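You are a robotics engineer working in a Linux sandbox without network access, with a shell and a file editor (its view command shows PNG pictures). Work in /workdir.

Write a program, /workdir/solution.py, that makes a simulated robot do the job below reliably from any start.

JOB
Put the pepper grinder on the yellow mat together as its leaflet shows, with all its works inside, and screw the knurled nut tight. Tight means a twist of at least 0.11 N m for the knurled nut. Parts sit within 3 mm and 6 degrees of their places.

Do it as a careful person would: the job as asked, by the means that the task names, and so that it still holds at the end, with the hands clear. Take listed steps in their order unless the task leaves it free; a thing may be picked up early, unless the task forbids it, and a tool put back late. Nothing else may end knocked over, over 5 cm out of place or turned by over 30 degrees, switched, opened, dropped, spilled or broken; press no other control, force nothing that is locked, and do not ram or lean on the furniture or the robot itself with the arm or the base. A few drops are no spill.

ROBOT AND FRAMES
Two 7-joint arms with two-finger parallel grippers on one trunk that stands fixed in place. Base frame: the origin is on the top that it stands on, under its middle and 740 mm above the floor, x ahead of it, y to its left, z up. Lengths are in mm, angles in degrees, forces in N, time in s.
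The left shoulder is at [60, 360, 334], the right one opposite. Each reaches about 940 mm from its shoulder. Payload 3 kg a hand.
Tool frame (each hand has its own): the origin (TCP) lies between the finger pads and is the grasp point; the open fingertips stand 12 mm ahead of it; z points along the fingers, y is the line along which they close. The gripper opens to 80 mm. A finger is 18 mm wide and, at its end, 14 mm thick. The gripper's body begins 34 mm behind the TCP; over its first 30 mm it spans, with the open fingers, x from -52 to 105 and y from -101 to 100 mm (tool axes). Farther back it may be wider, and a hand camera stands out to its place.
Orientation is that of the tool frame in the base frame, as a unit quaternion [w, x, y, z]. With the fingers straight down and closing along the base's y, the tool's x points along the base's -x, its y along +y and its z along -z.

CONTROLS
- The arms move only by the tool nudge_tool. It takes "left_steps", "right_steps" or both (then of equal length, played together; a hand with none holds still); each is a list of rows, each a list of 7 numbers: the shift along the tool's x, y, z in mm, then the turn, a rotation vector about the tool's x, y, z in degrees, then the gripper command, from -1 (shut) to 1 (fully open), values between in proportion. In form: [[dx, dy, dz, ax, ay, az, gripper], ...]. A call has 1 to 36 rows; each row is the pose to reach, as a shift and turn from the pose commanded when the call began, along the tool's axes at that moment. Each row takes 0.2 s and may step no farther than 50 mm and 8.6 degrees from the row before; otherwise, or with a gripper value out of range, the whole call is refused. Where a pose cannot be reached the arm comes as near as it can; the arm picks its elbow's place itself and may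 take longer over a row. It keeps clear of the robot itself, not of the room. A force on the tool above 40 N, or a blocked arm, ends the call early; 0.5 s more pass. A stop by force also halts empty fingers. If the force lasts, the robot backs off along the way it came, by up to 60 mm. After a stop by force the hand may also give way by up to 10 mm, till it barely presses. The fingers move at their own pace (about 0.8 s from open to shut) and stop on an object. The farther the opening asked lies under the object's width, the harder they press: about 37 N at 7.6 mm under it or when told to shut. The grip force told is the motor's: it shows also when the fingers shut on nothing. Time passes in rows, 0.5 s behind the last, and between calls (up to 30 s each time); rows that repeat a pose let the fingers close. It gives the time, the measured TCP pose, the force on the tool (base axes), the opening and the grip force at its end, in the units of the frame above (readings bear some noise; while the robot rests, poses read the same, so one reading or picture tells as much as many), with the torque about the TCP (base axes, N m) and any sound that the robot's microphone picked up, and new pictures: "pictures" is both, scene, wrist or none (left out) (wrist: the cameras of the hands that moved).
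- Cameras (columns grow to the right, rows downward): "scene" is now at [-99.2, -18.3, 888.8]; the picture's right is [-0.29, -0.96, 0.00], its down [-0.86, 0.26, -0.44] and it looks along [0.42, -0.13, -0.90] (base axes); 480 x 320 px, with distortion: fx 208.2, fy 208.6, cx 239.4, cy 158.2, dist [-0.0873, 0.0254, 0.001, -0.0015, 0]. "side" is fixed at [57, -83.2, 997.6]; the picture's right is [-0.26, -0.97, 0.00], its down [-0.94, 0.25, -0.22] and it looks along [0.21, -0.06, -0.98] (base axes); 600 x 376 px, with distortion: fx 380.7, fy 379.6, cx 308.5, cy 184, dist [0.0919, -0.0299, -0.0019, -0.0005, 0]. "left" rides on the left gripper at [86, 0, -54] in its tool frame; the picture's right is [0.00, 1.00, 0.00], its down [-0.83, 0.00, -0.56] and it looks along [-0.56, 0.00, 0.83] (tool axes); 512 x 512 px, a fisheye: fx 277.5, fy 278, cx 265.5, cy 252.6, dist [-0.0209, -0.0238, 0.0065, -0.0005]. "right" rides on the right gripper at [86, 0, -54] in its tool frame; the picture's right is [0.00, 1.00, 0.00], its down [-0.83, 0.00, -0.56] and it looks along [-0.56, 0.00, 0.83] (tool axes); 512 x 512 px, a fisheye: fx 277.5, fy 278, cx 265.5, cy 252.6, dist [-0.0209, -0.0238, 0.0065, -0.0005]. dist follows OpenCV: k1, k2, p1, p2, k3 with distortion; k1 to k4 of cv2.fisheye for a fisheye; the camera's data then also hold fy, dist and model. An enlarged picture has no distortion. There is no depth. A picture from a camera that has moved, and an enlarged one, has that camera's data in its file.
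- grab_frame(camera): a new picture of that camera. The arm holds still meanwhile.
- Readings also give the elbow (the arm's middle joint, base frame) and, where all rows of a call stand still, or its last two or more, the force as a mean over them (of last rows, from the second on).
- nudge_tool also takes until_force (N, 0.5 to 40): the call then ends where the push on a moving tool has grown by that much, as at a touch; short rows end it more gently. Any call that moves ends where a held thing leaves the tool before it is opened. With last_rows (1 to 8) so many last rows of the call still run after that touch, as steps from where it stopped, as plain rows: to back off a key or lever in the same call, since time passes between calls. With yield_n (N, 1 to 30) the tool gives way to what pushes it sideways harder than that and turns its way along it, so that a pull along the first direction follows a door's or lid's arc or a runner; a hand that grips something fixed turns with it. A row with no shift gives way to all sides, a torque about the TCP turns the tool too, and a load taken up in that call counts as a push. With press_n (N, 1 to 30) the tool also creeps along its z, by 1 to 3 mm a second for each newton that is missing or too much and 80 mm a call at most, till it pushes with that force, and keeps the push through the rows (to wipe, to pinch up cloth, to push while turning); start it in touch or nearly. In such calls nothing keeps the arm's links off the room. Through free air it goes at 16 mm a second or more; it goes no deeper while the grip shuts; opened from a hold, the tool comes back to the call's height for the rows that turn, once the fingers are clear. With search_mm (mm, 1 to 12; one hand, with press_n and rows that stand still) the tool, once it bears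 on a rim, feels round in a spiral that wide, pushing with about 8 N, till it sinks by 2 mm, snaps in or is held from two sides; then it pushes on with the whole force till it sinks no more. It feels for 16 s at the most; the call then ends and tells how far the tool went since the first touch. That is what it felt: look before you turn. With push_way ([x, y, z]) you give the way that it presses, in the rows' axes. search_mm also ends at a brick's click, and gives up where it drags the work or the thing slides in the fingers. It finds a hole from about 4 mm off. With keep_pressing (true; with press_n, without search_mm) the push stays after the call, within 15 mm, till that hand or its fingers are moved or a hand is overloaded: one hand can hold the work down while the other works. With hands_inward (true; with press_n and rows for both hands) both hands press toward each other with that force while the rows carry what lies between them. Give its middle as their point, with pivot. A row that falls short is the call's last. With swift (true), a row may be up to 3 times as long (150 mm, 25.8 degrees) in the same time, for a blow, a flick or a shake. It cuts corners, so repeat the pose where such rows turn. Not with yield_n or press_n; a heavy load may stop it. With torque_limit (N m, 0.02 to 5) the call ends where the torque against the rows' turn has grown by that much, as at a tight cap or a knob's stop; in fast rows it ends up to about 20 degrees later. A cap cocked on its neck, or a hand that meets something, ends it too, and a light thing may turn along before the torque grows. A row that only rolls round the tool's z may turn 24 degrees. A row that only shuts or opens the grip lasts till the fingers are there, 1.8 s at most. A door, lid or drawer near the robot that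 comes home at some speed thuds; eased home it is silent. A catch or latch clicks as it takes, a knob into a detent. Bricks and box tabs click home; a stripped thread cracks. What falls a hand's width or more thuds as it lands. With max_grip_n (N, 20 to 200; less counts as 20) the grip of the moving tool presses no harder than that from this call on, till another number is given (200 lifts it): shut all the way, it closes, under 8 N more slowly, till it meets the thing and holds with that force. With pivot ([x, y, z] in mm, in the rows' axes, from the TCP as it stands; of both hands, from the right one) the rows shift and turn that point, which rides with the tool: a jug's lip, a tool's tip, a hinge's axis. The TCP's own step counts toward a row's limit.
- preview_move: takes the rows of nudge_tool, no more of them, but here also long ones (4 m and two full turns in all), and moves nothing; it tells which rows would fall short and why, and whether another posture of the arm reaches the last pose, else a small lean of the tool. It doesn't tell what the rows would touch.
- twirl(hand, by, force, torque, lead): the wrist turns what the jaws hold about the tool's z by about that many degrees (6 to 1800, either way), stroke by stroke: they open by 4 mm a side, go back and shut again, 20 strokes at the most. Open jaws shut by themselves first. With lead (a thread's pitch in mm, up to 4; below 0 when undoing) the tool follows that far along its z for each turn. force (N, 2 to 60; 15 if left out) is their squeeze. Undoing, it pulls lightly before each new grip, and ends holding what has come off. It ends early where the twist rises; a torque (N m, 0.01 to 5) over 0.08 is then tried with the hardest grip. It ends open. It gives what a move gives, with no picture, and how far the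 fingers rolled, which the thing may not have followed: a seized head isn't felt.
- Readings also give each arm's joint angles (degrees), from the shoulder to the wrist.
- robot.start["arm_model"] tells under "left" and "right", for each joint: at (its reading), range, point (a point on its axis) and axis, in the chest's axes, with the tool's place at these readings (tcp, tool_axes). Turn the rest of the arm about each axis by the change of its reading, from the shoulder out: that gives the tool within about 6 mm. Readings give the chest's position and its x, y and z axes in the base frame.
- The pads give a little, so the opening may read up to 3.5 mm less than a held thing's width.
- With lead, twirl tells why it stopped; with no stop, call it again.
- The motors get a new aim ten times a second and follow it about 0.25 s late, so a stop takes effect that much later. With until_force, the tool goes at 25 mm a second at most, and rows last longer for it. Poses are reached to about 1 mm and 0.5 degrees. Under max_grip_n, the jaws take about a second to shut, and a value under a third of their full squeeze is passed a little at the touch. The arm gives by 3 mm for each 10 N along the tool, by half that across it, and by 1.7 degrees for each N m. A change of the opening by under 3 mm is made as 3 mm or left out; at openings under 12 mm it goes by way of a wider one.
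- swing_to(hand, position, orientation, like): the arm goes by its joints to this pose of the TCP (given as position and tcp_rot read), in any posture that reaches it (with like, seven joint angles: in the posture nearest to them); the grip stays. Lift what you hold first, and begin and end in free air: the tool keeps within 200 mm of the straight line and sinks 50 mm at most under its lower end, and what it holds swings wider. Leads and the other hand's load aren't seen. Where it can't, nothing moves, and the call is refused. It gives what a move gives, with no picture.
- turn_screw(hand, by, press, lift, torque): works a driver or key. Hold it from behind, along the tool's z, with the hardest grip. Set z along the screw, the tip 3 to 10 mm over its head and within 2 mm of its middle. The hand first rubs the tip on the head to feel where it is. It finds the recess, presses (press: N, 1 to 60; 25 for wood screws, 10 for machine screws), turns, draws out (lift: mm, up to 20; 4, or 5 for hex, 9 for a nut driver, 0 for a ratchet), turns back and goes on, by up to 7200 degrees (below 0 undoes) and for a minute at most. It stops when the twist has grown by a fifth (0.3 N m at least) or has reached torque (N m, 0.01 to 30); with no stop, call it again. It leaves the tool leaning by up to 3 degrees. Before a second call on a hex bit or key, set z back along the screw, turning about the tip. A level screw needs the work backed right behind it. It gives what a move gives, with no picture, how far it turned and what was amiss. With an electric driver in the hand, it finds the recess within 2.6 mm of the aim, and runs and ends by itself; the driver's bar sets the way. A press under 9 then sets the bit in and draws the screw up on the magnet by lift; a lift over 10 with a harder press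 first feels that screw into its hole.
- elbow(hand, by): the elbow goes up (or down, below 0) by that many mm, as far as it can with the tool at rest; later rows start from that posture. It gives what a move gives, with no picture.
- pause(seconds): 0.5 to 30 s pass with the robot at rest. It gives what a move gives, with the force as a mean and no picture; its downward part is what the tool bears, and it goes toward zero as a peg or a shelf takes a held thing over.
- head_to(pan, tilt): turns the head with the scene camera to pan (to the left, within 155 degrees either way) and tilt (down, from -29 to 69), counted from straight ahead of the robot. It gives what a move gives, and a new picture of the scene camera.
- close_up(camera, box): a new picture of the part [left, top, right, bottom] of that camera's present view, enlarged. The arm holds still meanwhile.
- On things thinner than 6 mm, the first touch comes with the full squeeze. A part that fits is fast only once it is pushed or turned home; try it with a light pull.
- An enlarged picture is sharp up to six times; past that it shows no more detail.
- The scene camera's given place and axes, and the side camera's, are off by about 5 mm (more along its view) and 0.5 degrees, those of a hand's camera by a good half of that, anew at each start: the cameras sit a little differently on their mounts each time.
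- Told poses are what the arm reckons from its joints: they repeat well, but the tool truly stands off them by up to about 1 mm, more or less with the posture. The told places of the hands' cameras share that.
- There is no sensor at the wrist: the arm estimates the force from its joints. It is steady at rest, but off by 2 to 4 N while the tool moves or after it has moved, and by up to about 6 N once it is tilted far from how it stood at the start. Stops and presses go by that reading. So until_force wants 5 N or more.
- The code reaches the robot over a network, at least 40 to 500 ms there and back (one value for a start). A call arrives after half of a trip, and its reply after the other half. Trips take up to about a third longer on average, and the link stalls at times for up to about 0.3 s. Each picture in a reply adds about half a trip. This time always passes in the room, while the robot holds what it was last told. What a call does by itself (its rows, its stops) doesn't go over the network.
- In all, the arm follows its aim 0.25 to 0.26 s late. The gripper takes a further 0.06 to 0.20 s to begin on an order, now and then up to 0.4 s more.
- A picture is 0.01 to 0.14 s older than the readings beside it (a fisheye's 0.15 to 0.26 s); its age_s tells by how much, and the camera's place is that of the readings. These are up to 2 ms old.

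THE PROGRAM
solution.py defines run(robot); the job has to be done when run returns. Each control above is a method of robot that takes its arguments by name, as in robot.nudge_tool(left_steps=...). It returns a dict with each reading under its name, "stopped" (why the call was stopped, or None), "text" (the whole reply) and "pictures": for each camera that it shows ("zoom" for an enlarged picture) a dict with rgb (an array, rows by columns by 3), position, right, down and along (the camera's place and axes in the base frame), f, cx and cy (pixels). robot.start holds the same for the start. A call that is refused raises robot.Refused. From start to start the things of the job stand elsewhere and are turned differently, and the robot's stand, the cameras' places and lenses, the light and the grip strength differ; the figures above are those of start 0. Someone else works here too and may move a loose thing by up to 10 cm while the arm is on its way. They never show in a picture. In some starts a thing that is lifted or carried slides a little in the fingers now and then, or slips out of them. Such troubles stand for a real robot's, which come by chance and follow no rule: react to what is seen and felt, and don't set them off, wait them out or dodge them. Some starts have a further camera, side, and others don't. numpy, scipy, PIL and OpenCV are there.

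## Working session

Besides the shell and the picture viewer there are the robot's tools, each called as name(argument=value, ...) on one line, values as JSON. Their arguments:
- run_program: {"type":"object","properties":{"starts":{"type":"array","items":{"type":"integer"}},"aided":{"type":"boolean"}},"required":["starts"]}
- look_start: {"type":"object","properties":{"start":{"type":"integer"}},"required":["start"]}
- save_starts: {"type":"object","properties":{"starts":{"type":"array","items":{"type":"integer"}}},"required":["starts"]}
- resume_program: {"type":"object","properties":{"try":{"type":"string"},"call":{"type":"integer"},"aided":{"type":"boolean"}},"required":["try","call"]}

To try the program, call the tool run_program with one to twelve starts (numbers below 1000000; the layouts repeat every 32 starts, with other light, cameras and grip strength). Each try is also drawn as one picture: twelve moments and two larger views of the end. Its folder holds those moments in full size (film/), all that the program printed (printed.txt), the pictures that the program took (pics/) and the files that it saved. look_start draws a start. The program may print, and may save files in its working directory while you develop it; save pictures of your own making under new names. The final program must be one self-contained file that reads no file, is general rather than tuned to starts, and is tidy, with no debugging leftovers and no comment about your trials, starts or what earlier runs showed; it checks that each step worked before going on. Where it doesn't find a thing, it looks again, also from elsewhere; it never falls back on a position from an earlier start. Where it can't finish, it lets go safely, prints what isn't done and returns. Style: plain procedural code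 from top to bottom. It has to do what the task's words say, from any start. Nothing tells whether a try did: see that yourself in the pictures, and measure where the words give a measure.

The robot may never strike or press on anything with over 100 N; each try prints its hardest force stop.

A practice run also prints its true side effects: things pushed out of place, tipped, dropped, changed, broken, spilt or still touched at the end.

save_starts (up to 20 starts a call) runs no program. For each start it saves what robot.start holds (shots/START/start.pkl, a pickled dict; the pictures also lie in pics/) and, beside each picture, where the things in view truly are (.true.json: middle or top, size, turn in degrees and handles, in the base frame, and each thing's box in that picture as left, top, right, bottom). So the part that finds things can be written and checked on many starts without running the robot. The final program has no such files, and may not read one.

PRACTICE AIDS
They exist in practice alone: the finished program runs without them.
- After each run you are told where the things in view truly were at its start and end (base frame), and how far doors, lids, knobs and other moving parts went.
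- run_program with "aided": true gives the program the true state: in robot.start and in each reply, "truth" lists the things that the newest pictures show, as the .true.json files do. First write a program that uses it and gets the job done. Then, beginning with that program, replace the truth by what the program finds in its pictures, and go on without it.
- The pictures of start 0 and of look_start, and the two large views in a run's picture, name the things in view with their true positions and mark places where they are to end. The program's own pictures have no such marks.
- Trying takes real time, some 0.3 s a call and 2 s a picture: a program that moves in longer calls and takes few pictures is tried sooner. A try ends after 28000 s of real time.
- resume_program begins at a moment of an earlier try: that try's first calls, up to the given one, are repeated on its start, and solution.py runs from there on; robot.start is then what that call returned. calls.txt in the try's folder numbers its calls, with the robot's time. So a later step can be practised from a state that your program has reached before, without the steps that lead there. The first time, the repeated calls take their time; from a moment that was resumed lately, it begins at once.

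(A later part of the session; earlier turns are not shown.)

View /workdir/m.png

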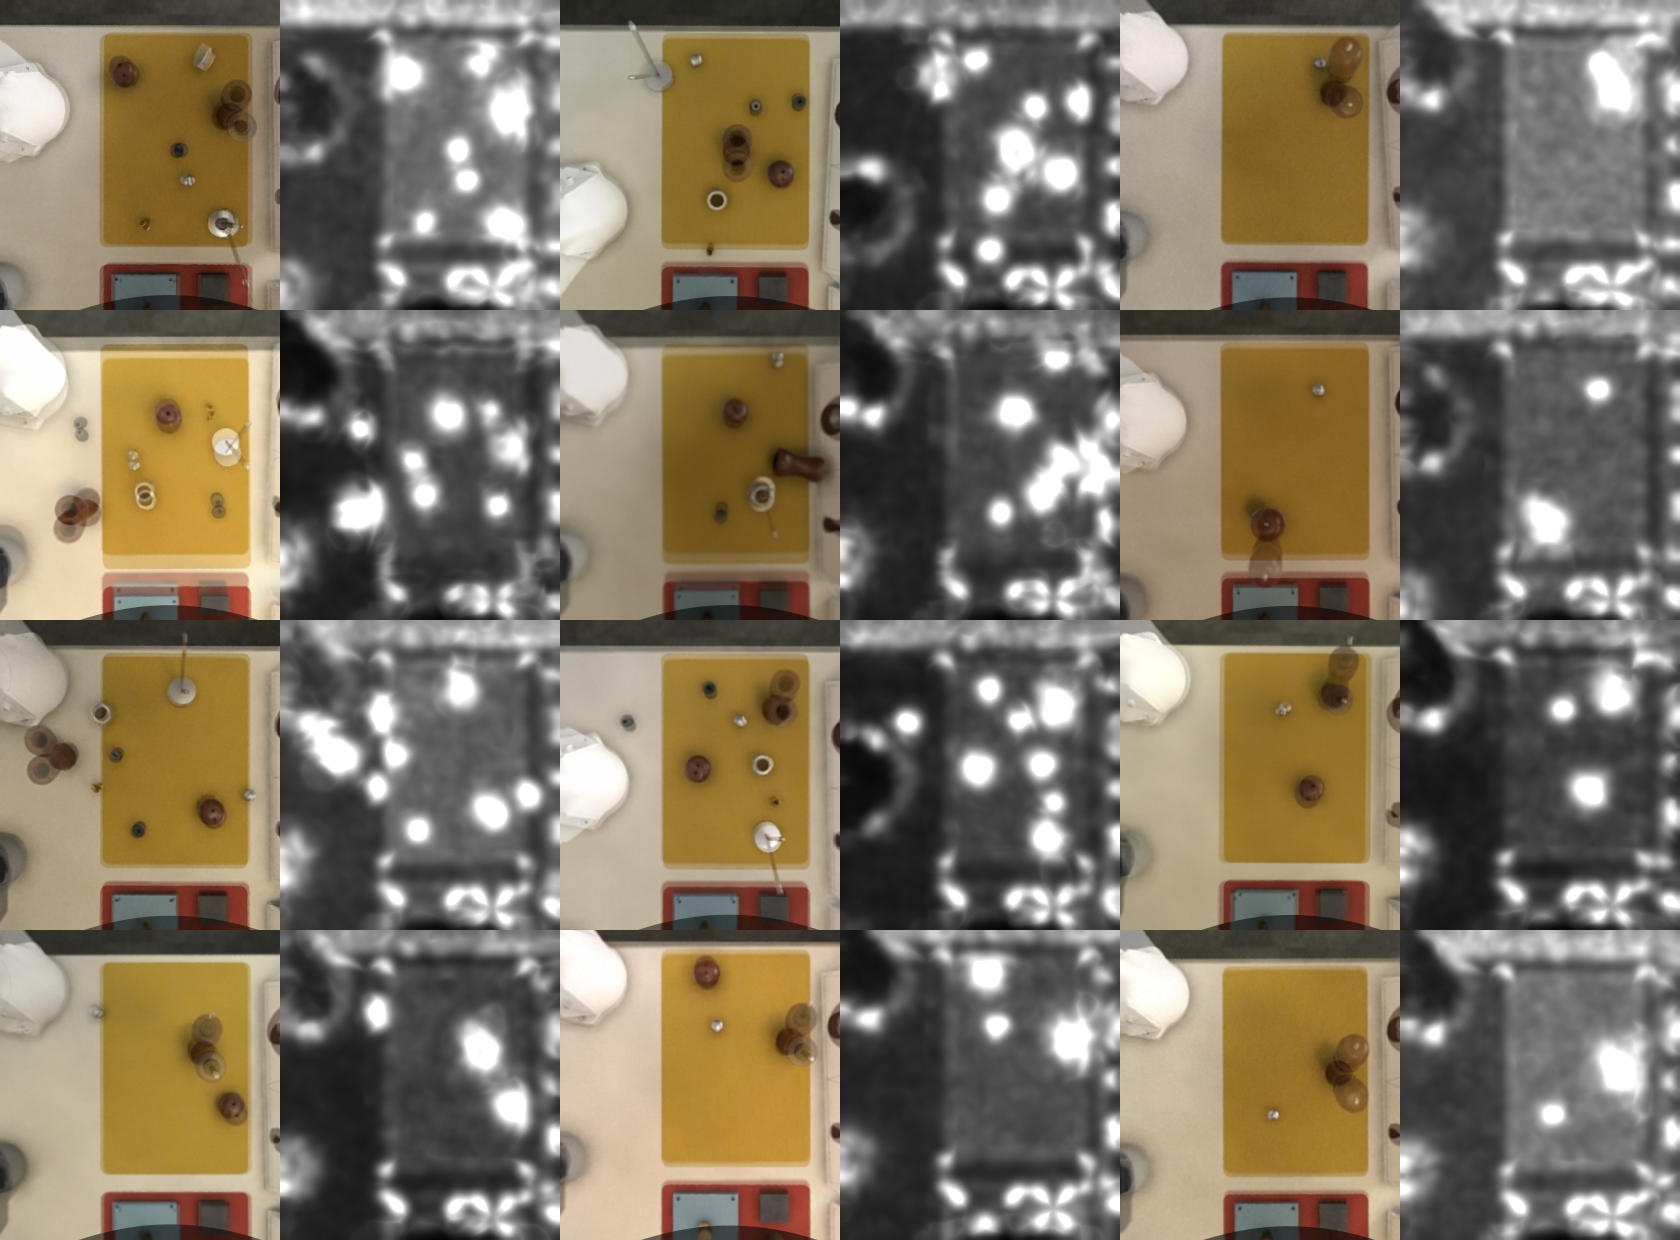

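```bash
cd /workdir; grep -n "" runs/026_start7/log.txt | sed -n '24,40p' | cut -c1-260; echo; grep -v "stops so far" runs/026_start11/log.txt | awk '/\[28[0-9]\]|\[29[0-9]\]|\[30[0-9]\]|\[32[0-9]\]|\[33[0-9]\]|\[34[0-5]\]/' | cut -c1-270; echo; grep -h "DBG twist\|DBG nut\|DBG press" runs/026_start[3569]/log.txt | cut -c1-50 | tr '\n' ';'
```

```text
24:  [77] fit 10 look_at_spindle spindle [452.49 -83.33   0.21   0.01   0.01  13.2 ] d [ 0.14  0.3  -0.09  0.01  0.01 -0.01] found [0.93 0.85] T [453. -83.  67.  13.   0.]
25:  [78] fit 11 check_load ring [491.54 -43.39 148.47   0.05   0.    57.71] d [-0.41 -0.13 -0.46  0.05  0.    0.36] found [0.86] T [492. -44. 158.  57.   0.]
26:DBG insert (0, 0, 0) depth 46.2449757612161 of 46.49999912304463 [0.2 0.1 0.8]
27:  [86] enter #0 of 4 lean  cost 0.0 gap 40 [452.49 -83.33 160.21] [ 30.  -3.   3. 141.   0.  41. -71.]
28:  [88] fit 12 look_at_spindle spindle [452.58 -83.89   0.16   0.    -0.    13.27] d [ 0.08 -0.56 -0.14  0.   -0.    0.07] found [0.88] T [453. -83.  67.  13.   0.]
29:  [89] fit 13 is_seated ring [453.22 -83.78   5.16  -0.68   0.15  13.18] d [ 0.65  0.1  -0.5  -0.68  0.15 -0.09] found [0.78] T [454. -83.  15.  57.   0.]
30:  [92] enter #0 of 3 lean -25 cost 10.2 gap 10 [ 436.   -139.     16.54] [  56.    3.  -34.  133. -156.  -23.  -39.]
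31:  [94] fit 14 take spring [ 436.23 -138.59    0.28    0.      0.    -93.86] d [ 0.23  0.41 -0.02  0.    0.    0.14] found [0.74] T [ 436. -139.   10.  -94.    0.]
32:  [100] fit 15 check_load spring [ 436.1  -139.86  199.92   -0.58    0.59  -94.1 ] d [ 0.27 -0.04  0.04 -0.58  0.59 -0.25] found [0.6] T [ 435. -140.  209.  -94.    1.]
33:  [100] REFUSED swing_to it found no way there; nothing moved
34:  [100] REFUSED swing_to it found no way there; nothing moved
35:  [100] REFUSED swing_to it found no way there; nothing moved
36:  [100] REFUSED swing_to it found no way there; nothing moved
37:  [100] REFUSED swing_to it found no way there; nothing moved
38:  [100] REFUSED swing_to it found no way there; nothing moved
39:  [100] REFUSED swing_to it found no way there; nothing moved
40:  [100] REFUSED swing_to it found no way there; nothing moved

  [281] fit 45 check_load nut [ 399.07 -415.49   70.59    0.52    0.48   71.13] d [-0.48  0.29  0.12  0.52  0.48 -0.01] found [0.63] T [ 401. -416.   80.   71.    1.]
  [288] enter #0 of 21 lean 0 cost 0.4 gap 40 [ 399.81 -415.95   15.3 ] [-10. -25.   1. 164.   0.  42.  39.]
  [290] fit 46 take nut [ 400.73 -416.07    0.23   -0.      0.     71.3 ] d [ 0.92 -0.13 -0.07 -0.    0.    0.17] found [0.59] T [ 401. -416.    9.   71.    0.]
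  [296] fit 47 check_load nut [ 400.36 -417.31  198.71    0.11    0.43   71.44] d [ 1.01 -1.37 -1.63  0.11  0.43  0.14] found [0.6] T [ 400. -416.  208.   71.    0.]
  [296] enter: none of 0
  [298] enter #0 of 22 lean  cost 0.3 gap 40 [ 401.08 -417.34   16.78] [ -11.  -25.    2.  163.    1.   42. -141.]
  [300] fit 48 check_load nut [ 399.18 -415.68   69.83    0.46    0.3  -108.54] d [-0.54  0.38 -0.19  0.46  0.3   0.02] found [0.71] T [ 401. -417.   80. -109.    0.]
  [307] enter #0 of 21 lean 0 cost 0.4 gap 40 [ 399.97 -415.81   15.3 ] [-10. -25.   1. 164.   0.  41.  39.]
  [309] fit 49 take nut [ 403.44 -413.18    0.32   -0.      0.   -108.52] d [ 3.47  2.63  0.02 -0.    0.    0.02] found [0.11] T [ 408. -412.    9. -108.    0.]
  [326] enter #0 of 22 lean 0 cost 0.2 gap 38 [ 408.  -412.    15.3] [-10. -24.   2. 162.   1.  41.  38.]
  [328] fit 50 take nut [ 407.24 -411.28    0.15   -0.     -0.   -107.92] d [-0.76  0.72 -0.15 -0.   -0.    0.08] found [0.42] T [ 408. -412.    9. -108.    0.]
  [334] fit 51 check_load nut [ 408.15 -412.68  199.1     0.      0.14 -107.79] d [ 0.74 -1.08 -1.75  0.    0.14  0.13] found [0.7] T [ 408. -412.  209. -108.    0.]
  [334] enter: none of 0
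  [336] enter #0 of 21 lean  cost 0.4 gap 40 [ 400.6  -416.88   17.  ] [ -11.  -25.    2.  163.    1.   42. -142.]
  [338] fit 52 check_load nut [ 398.9  -415.43   70.37    0.2     0.34   72.33] d [-1.01  0.69 -0.03  0.2   0.34  0.13] found [0.72] T [ 400. -417.   81.   72.    0.]
  [345] enter #0 of 21 lean 0 cost 0.4 gap 40 [ 400.3  -415.99   15.3 ] [-11. -25.   2. 164.   1.  42.  38.]

DBG press 7 3.468309577865824 [-3.8 -0.8  9.5];DBG press 10 1.3683095778658156 [-3.4  0.3 14.5];DBG press 20 -0.03169042213417583 [-5.4 -1.1 25.9];DBG nut depth 1.9568071370656241 [-0.6 -0.6  0.3];DBG twist -0.06858302491528434 [-0.03 -0.01 -0.03 ;DBG twist 0.09616847593616742 [ 0.05 -0.03  0.12  ;DBG press 7 1.4202214737742906 [-2.7 -1.7  9. ];DBG press 10 0.5202214737742992 [-2.4 -0.6 14.2];DBG press 20 -0.3797785262257065 [-2.  -0.7 23. ];DBG nut depth 1.404522306417448 [-0.1 -0.2  1.5];DBG twist -0.04466885048240014 [-0.02  0.03 -0.11 ;DBG twist 0.08030086785875344 [-0.02  0.09  0.02  ;DBG twist 0.15519336750065468 [0.19 0.12 0.19 0.2 ;DBG press 7 0.16404574812854378 [-1.3 -2.2  6.3];DBG press 10 0.16404574812854378 [-2.1 -3.  14. ];DBG press 20 -0.03595425187144485 [-2.4 -2.3 23. ];DBG nut depth 2.6894873997404716 [-0.5 -0.7  0.4];DBG twist 0.012367716633097775 [ 0.01 -0.03 -0.05 ;DBG twist 0.11644268754864266 [0.07 0.12 0.12 0.05;DBG twist 0.1562859695274306 [0.15 0.23 0.08 0.17 ;DBG twist 0.25484200007757657 [0.22 0.19 0.23 0.31;DBG press 7 2.125200197113827 [ 0.3 -0.6  7.9];DBG press 10 0.4252001971138384 [-1.6 -3.1 11.9];DBG press 20 -0.6747998028861701 [-0.9 -4.6 22.7];DBG nut depth 2.2809141066038876 [ 1.9 -1.1  0.2];DBG twist -0.0014174443722726033 [-0.02 -0.1   0.0;DBG twist 0.10605634268429225 [0.04 0.09 0.07 0.04;DBG twist 0.10425801580836537 [-0.01  0.12  0.07  ;DBG twist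 0.22683296057680846 [0.26 0.28 0.22 0.14;
```

```bash
cd /workdir; grep -n -m3 -B3 "40 N" runs/026_start11/log.txt | cut -c1-300 | head -8;  sed -n '300,310p' runs/026_start11/calls.txt; grep -A40 "DBG nut depth" runs/026_start9/log.txt | grep -v "truth moved" | cut -c1-220
```

```text
99-  [296] enter: none of 0
100-  [298] enter #0 of 22 lean  cost 0.3 gap 40 [ 401.08 -417.34   16.78] [ -11.  -25.    2.  163.    1.   42. -141.]
101-  [300] fit 48 check_load nut [ 399.18 -415.68   69.83    0.46    0.3  -108.54] d [-0.54  0.38 -0.19  0.46  0.3   0.02] found [0.71] T [ 401. -417.   80. -109.    0.]
102:  [302] >> nudge_tool ['stops so far: 1, the hardest at 40 N', 'stopped in row 5 (right hand): the force on the tool passed its limit at 40 N (the readings are from after the stop); the commanded pose is now the measured one']
103:  [303] >> nudge_tool ['stops so far: 1, the hardest at 40 N']
104:  [304] >> nudge_tool ['stops so far: 1, the hardest at 40 N']
300 564.0 s close_up
301 567.4 s nudge_tool
302 569.5 s nudge_tool
303 571.0 s nudge_tool
304 572.8 s nudge_tool
305 574.6 s nudge_tool
306 580.2 s swing_to
307 580.5 s preview_move
308 586.5 s nudge_tool
309 586.9 s close_up
310 588.9 s nudge_tool
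DBG nut depth 2.2809141066038876 [ 1.9 -1.1  0.2]
  [273] fit 46 look_at_nut nut [ 422.48 -153.69  131.8    -0.     -0.      0.  ] d [-1.07  0.82  0.42 -0.   -0.    0.  ] found [0.61] T [ 424. -153.  142.  137.    0.]
  [282] fit 47 look_at_nut nut [ 421.96 -153.37  131.05    0.     -0.      0.02] d [-0.51  0.32 -0.75  0.   -0.    0.02] found [0.72] T [ 423. -153.  141. -143.    0.]
  [291] fit 48 look_at_nut nut [ 420.73 -153.08  130.51    0.     -0.      0.01] d [-1.24  0.29 -0.54  0.   -0.    0.01] found [0.63] T [ 422. -153.  140.  -63.    0.]
  [300] fit 49 look_at_nut nut [ 419.76 -152.75  129.57    0.     -0.      0.  ] d [-0.96  0.33 -0.94  0.   -0.    0.  ] found [0.66] T [ 421. -152.  139.   17.    0.]
  [309] fit 50 look_at_nut nut [ 419.24 -152.01  128.96    0.     -0.     -0.02] d [-0.52  0.74 -0.61  0.   -0.   -0.02] found [0.73] T [ 420. -152.  139.   98.    0.]
  [318] fit 51 look_at_nut nut [ 418.99 -152.2   128.16    0.     -0.     -0.04] d [-0.25 -0.2  -0.8   0.   -0.   -0.04] found [0.71] T [ 420. -152.  138.  179.    0.]
  [320] fit 52 look_at_nut nut [ 418.74 -152.27  128.13    0.     -0.     -0.02] d [-0.25 -0.07 -0.02  0.   -0.   -0.02] found [0.7] T [ 420. -152.  138.  179.    0.]
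DBG twist -0.0014174443722726033 [-0.02 -0.1   0.05 -0.04 -0.01  0.07  0.07 -0.08 -0.04 -0.02  0.02  0.02  0.07 -0.02] [ 1.5 -0.7 -1.4]
  [337] fit 53 look_at_nut nut [ 418.64 -152.25  127.74    0.     -0.      0.  ] d [-0.09  0.02 -0.39  0.   -0.    0.  ] found [0.67] T [ 420. -152.  138.  179.    0.]
DBG twist 0.10605634268429225 [0.04 0.09 0.07 0.04 0.16 0.15 0.12 0.01 0.19 0.02 0.1  0.14 0.22 0.14] [ 1.7 -1.6 17. ]
  [359] fit 54 look_at_nut nut [ 417.87 -151.99  127.35    0.     -0.     -0.02] d [-0.78  0.26 -0.39  0.   -0.   -0.02] found [0.6] T [ 419. -152.  137. -107.    0.]
DBG twist 0.10425801580836537 [-0.01  0.12  0.07  0.05  0.1   0.07  0.07  0.12  0.05  0.17  0.03  0.15  0.22  0.24] [ 0.7 -0.5 19.8]
  [381] fit 55 look_at_nut nut [ 417.24 -151.66  127.01    0.     -0.     -0.02] d [-0.63  0.33 -0.35  0.   -0.   -0.02] found [0.49] T [ 418. -151.  136.  -21.    0.]
DBG twist 0.22683296057680846 [0.26 0.28 0.22 0.14 0.2  0.32 0.15 0.29 0.19 0.25 0.29 0.15 0.21 0.22] [ 1.7 -0.3 26.2]
  [403] fit 56 look_at_nut nut [ 416.39 -151.34  126.76   -0.     -0.     -0.02] d [-0.85  0.32 -0.25 -0.   -0.   -0.02] found [0.65] T [ 418. -151.  136.   78.    0.]
The pepper grinder is put together and its nut is tight.
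calls 405 cpu 11.738610807
```

```bash
cd /workdir && ls && wc -l src/* && cat mk.sh && cat src/00_head.py src/10_kin.py
```

```text
build.sh
dev.py
dims.py
e1.py
e2.py
e3.py
e4.py
e5.py
e6.py
e7.py
geo14.pkl
kin.py
last.sh
lay.py
lib0.py
lib1.py
m.png
m1.png
mk.sh
mont.py
off.py
old
pics
prof.py
r1.py
runs
shots
showlog.py
solution.py
src
start0
summ.py
t1.py
t2.py
t3.py
t4.py
t5.py
t6.py
t7.py
t8.py
t9.py
tk.py
vis.py
   52 src/00_head.py
  177 src/10_kin.py
  129 src/20_move.py
  165 src/30_fit.py
   67 src/40_find.py
  261 src/50_hand.py
   82 src/60_nut.py
   54 src/80_main.py
   58 src/85_dbg.txt
   24 src/86_stub.txt
   30 src/90_test.py
   24 src/91_creep.py
   18 src/92_head.txt
   40 src/92_res.py
   33 src/93_res.py
    5 src/94_head.txt
   17 src/95_x.txt
 1236 total
#!/bin/bash
cat src/[0-8]*.py src/85_dbg.txt "$@" > solution.py; python3 -m pyflakes solution.py 2>/dev/null | head; python3 -c "import ast;ast.parse(open('solution.py').read())"
"""Puts the pepper grinder together: spindle, cone, ring, spring, body, guide bush, head, knurled nut.

Lengths are in mm and angles in degrees. A part's pose is [x, y, z of its foot, lean about x, lean about y, yaw].
"""
from types import SimpleNamespace

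import cv2
import numpy as np
from scipy.spatial.transform import Rotation as Rot

UP = np.array([0.0, 0.0, 1.0])

# Outlines and rims are (radius, height) pairs; "square" is half the side of a square hole and its height.
SHAPES = {
    "spindle": dict(profile=[(3.0, 126.0), (3.0, 133.0), (2.0, 134.0)], rims=[(2.0, 134.0)]),
    "cone": dict(profile=[(12.9, 0), (12.9, 7.5), (8.3, 17)], rims=[(8.3, 17)], square=(3.49, 17)),
    "ring": dict(profile=[(17.8, 0), (19, 1.2), (19, 17.3), (17.8, 18.5)], rims=[(13.6, 18.5), (17.8, 18.5)]),
    "spring": dict(profile=[(6.7, 0.5), (6.7, 19.2)], rims=[(5.2, 19.6)]),
    "body": dict(profile=[(26, 0), (27, 2), (27, 14), (25, 78), (25, 84.5), (24, 86)], rims=[(13.85, 86)]),
    "bush": dict(profile=[(12.6, 0), (13.6, 1), (13.6, 10.4), (12.6, 11.4)], rims=[(4.82, 11.4)]),
    "head": dict(profile=[(22, 0), (24, 3), (25.9, 12), (26, 19), (24.5, 25), (22.6, 30), (17, 34.3), (12, 36.2)],
                 rims=[], square=(3.49, 36.2)),
    "nut": dict(profile=[(8.3, 0), (10.5, 3), (10.5, 13), (7.7, 15.8), (3, 17.2)], rims=[]),
}
FOOT_RADIUS, FOOT_HEIGHT, SHAFT_HALF, SHOULDER, TIP = 26.85, 5.0, 3.21, 124.5, 134.0
CORNERS = np.array([[1, 1], [-1, 1], [-1, -1], [1, -1]])

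# Width at the grip, height of the fingertips over the part's foot, and height of its foot in the grinder.
WIDTH = dict(spindle=7, cone=26, ring=38, spring=13.5, body=50, bush=27, head=52, nut=20.5)
FINGERTIPS = dict(spindle=96, cone=2, ring=3, spring=3, body=73, bush=2.5, head=7, nut=3)
SEAT = dict(cone=5.7, ring=5.5, spring=22.5, body=5.8, bush=86.4, head=91.7, nut=127.8)
LOWEST = dict(bush=89.5)
JAW_ROOM, GRIP, FREE_AIR = 18, 30, 200
PITCH, STROKE, TIGHT, STIFFNESS = 1.0, 280, 0.16, 2.4
PROBES = [(0, 0, 0), (0, 0, 0), (1.2, 0, 3), (-1.2, 0, -3), (0, 1.2, 6), (0, -1.2, -6)]

# The hand without its fingers, as boxes in the tool frame: palm, side box, camera, its bracket, wrist, knob, cable.
HAND_BOXES = [[(-19, -102, -55), (19, 102, -34)], [(-24, -102, -100), (24, 102, -50)], [(-52, -16, -82), (-24, 16, -36)],
              [(68, -16, -74), (105, 16, -36)], [(24, -8, -95), (70, 8, -62)], [(-42, -42, -215), (42, 42, -95)],
              [(0, -88, -140), (75, 0, -95)], [(-8, 40, -115), (8, 105, -90)]]
CAMERA_PLACE = np.array([86.3, 0, -54.7])
CAMERA_AXES = np.array([[0, 1, 0], [-0.8267, 0, -0.5627], [-0.5627, 0, 0.8267]])


class GiveUp(Exception):
    """The job can't be finished."""


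class Retry(Exception):
    """A step went wrong; it is begun anew after another look round."""


# ---------------------------------------------------------------- kinematics

def spin(yaw):
    return Rot.from_euler("z", yaw, degrees=True).as_matrix()


def tool_axes(yaw, lean=0):
    """Fingers down with the camera behind them, seen along yaw; a lean tips the fingers ahead and the camera down."""
    return spin(yaw) @ Rot.from_euler("y", -lean, degrees=True).as_matrix() @ np.diag([-1.0, 1.0, -1.0])


def turn_of(angles):
    """Rotation of a part from its two leans and its yaw."""
    return Rot.from_rotvec([angles[0], angles[1], 0], degrees=True).as_matrix() @ spin(angles[2])


def pose_of(position, rot):
    """A part's pose from the place of its foot and its rotation."""
    sideways = np.cross(UP, rot[:, 2])
    lean = sideways / max(np.linalg.norm(sideways), 1e-9) * np.degrees(np.arccos(np.clip(rot[2, 2], -1, 1)))
    flat = turn_of([lean[0], lean[1], 0]).T @ rot
    return np.array([*position, lean[0], lean[1], np.degrees(np.arctan2(flat[1, 0], flat[0, 0]))])


def chain(arm, q):
    """Joint points, joint axes, TCP and tool axes (base frame) for each row of joint angles."""
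    rot, shift = np.tile(arm.chest_axes, (len(q), 1, 1)), np.tile(arm.chest, (len(q), 1))
    points, axes = [], []
    for i in range(7):
        point, axis = arm.model["point"][i], arm.model["axis"][i]
        points.append(rot @ point + shift)
        axes.append(rot @ axis)
        turn = Rot.from_rotvec(np.outer(q[:, i] - arm.model["at"][i], axis), degrees=True).as_matrix()
        shift = shift + np.einsum("nij,nj->ni", rot, point - turn @ point)
        rot = rot @ turn
    return np.stack(points, 1), np.stack(axes, 1), rot @ arm.model["tcp"] + shift, rot @ arm.model["tool_axes"].T


def strain(arm, q):
    """How awkward postures are (twisted links, joints near their ends), and the gradient of that."""
    low, high = arm.model["range"].T
    twist = np.array([0, 0, 1 / 60, 0, 1 / 90, 0, 0]) ** 2
    room = np.array([20, 20, 20, 14, 20, 18, 25])
    under, over = np.maximum(0, low + room - q) / 10, np.maximum(0, q - high + room) / 10
    return (twist * q ** 2 + under ** 2 + over ** 2).sum(1), 2 * twist * q + (over - under) / 5


def solve_joints(arm, q, position, rot, rounds, ease=60):
    """Brings each row of joint angles to its pose, easing its strain on the way; tells which rows got there."""
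    low, high = arm.model["range"].T
    for k in range(rounds):
        points, axes, tcp, tool = chain(arm, q)
        miss = np.hstack([(position - tcp) / 300, Rot.from_matrix(rot @ tool.transpose(0, 2, 1)).as_rotvec()])
        jac = np.concatenate([np.cross(axes, tcp[:, None] - points) / 300, axes], 2).transpose(0, 2, 1)
        drift = np.radians(np.clip(-ease * strain(arm, q)[1], -6, 6)) * (k < rounds - 8)
        want = miss - np.einsum("nij,nj->ni", jac, drift)
        gram = jac @ jac.transpose(0, 2, 1) + 1e-3 * np.eye(6)
        step = np.degrees(drift + np.einsum("nji,nj->ni", jac, np.linalg.solve(gram, want[..., None])[..., 0]))
        q = np.clip(q + step / np.maximum(1, np.abs(step).max(1, keepdims=True) / 20), low + 2, high - 2)
    return q, np.abs(miss).max(1) < 0.004


def follow(arm, paths, rots):
    """Postures along straight tool paths (n, points, 3), each at a fixed orientation.

    Returns, for every way found, the path's index, its postures and their worst strain.
    """
    away = paths[:, -1] - arm.shoulder
    facing = np.degrees(np.arctan2(away[:, 1], away[:, 0])) * arm.model["axis"][0][2]
    seeds = [(swing, wrist, roll) for swing, wrist in ((0, 0), (25, 130), (-25, -130)) for roll in (-130, 40)]
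    index = np.repeat(np.arange(len(paths)), len(seeds))
    q = np.array([[ahead - swing, 20, swing, 135, wrist, 20, roll] for ahead in facing for swing, wrist, roll in seeds], float)
    q, reached = solve_joints(arm, q, paths[index, -1], rots[index], 45)
    index, track = index[reached], q[reached][:, None]
    for k in range(paths.shape[1] - 2, -1, -1):
        if len(index) == 0:
            break
        q, reached = solve_joints(arm, track[:, 0], paths[index, k], rots[index], 12, 20)
        reached &= np.abs(q - track[:, 0]).max(1) < 35
        index, track = index[reached], np.concatenate([q[:, None], track], 1)[reached]
    return index, track, strain(arm, track.reshape(-1, 7))[0].reshape(track.shape[:2]).max(1, initial=0)


# ---------------------------------------------------------------- keeping clear of the room

def size_of(name):
    """Largest radius and height of a part."""
    profile = np.array(SHAPES[name]["profile"])
    return (FOOT_RADIUS if name == "spindle" else profile[:, 0].max()), profile[-1, 1]


def circle(radius, height, count):
    angle = np.arange(count) * 2 * np.pi / count
    return np.column_stack([radius * np.cos(angle), radius * np.sin(angle), np.full(count, height)])


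def column(radius, low, high):
    """Points on an upright cylinder."""
    heights = np.linspace(low, high, int((high - low) / 12) + 2)
    return np.vstack([circle(radius, height, max(6, int(radius * 0.7))) for height in heights])


def surface(name, pose):
    """Points on a part."""
    if name == "spindle":
        points = np.vstack([column(FOOT_RADIUS, 0, FOOT_HEIGHT), column(4.5, 0, SHOULDER), column(3, SHOULDER, TIP)])
    else:
        points = column(size_of(name)[0], 0, size_of(name)[1])
    return points @ turn_of(pose[3:]).T + pose[:3]


def obstacles(job, without=()):
    """Points on the things that stand about, save the parts named."""
    parts = [surface(name, pose) for name, pose in job.places.items() if name not in without]
    return np.vstack(parts + job.clutter + [[[0, 0, -999]]])


def hand_boxes(opening):
    fingers = [[(-9, opening / 2, -7), (9, opening / 2 + 15, 12)], [(-12, opening / 2 + 4, -36), (12, opening / 2 + 29, -7)]]
    mirrored = [[(a[0], -b[1], a[2]), (b[0], -a[1], b[2])] for a, b in fingers]
    return np.array(fingers + mirrored + HAND_BOXES, float)


def gap_to_points(path, rot, boxes, points):
    """Least distance of boxes in the tool frame from some points, while the tool goes along a path."""
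    local = ((points - np.reshape(path, (-1, 1, 3))) @ rot).reshape(-1, 3)
    local = local[((local > boxes[:, 0].min(0) - 40) & (local < boxes[:, 1].max(0) + 40)).all(1)]
    beyond = np.maximum(boxes[:, 0, None] - local, local - boxes[:, 1, None])
    return (np.linalg.norm(np.maximum(beyond, 0), axis=2) + np.minimum(beyond.max(2), 0)).min(initial=40)


def gap_to_leaflet(job, points):
    """Distance of points from the leaflet, a sheet that leans back from its foot behind the mat."""
    ahead = (job.leaflet_x + 0.5 * points[..., 2] - points[..., 0]) * 0.89
    return np.maximum(ahead, points[..., 2] - 270)


def hand_gap(job, path, rot, boxes, points):
    """Least gap that a hand and its load keep from the parts, the leaflet and the table."""
    picks = np.array([[a, b, c] for a in (0, 1) for b in (0, 1) for c in (0, 1)])
    corners = boxes[:, picks, np.arange(3)] @ rot.T + path[:, None, None]
    return min(gap_to_points(path, rot, boxes, points), gap_to_leaflet(job, corners).min(),
               corners[:, 4:4 + len(HAND_BOXES), :, 2].min())


def forearm_gap(job, arm, postures, points):
    joints = chain(arm, postures)[0]
    wrist = np.stack([joints[:, 6], joints[:, 5], (2 * joints[:, 5] + joints[:, 3]) / 3], 1).reshape(-1, 3)
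    return min(gap_to_leaflet(job, wrist).min(), wrist[:, 2].min() - 10, np.linalg.norm(wrist[:, None] - points, axis=2).min()) - 65


def way_down(arm, stops, rot, top):
    """A tool path from free air, at the height top, through some stops. It starts farther out if the arm is cramped."""
    wrist = (stops[0] - 207 * rot[:, 2] - arm.shoulder) * [1, 1, 0]
    start = stops[0] + wrist * max(0, 340 / np.linalg.norm(wrist) - 1) + max(0, top - stops[0][2]) * UP
    return np.vstack([np.linspace(start, stops[0], 5, endpoint=False), stops])


def rank(job, arm, ways, boxes, points):
    """The ways (each with a path, a rot and a cost) that the arm can go without touching anything, the best first."""
    base = column(72, 0, 300) + arm.shoulder * [1, 1, 0]
    for way in ways:
        way.gap = hand_gap(job, way.path, way.rot, boxes, np.vstack([points, base]))
    ways = [way for way in ways if way.gap > 3]
    if not ways:
        return []
    index, tracks, strains = follow(arm, np.array([way.path for way in ways]), np.array([way.rot for way in ways]))
    ranked = []
    for k in np.unique(index):
        way, easiest = ways[k], np.where(index == k, strains, np.inf).argmin()
        way.posture, way.gap = tracks[easiest, 0], min(way.gap, forearm_gap(job, arm, tracks[easiest], points))
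        way.cost += strains[easiest] + (max(0, 22 - way.gap) / 7) ** 2
        if way.gap > 3:
            ranked.append(way)
    return sorted(ranked, key=lambda way: way.cost)
```

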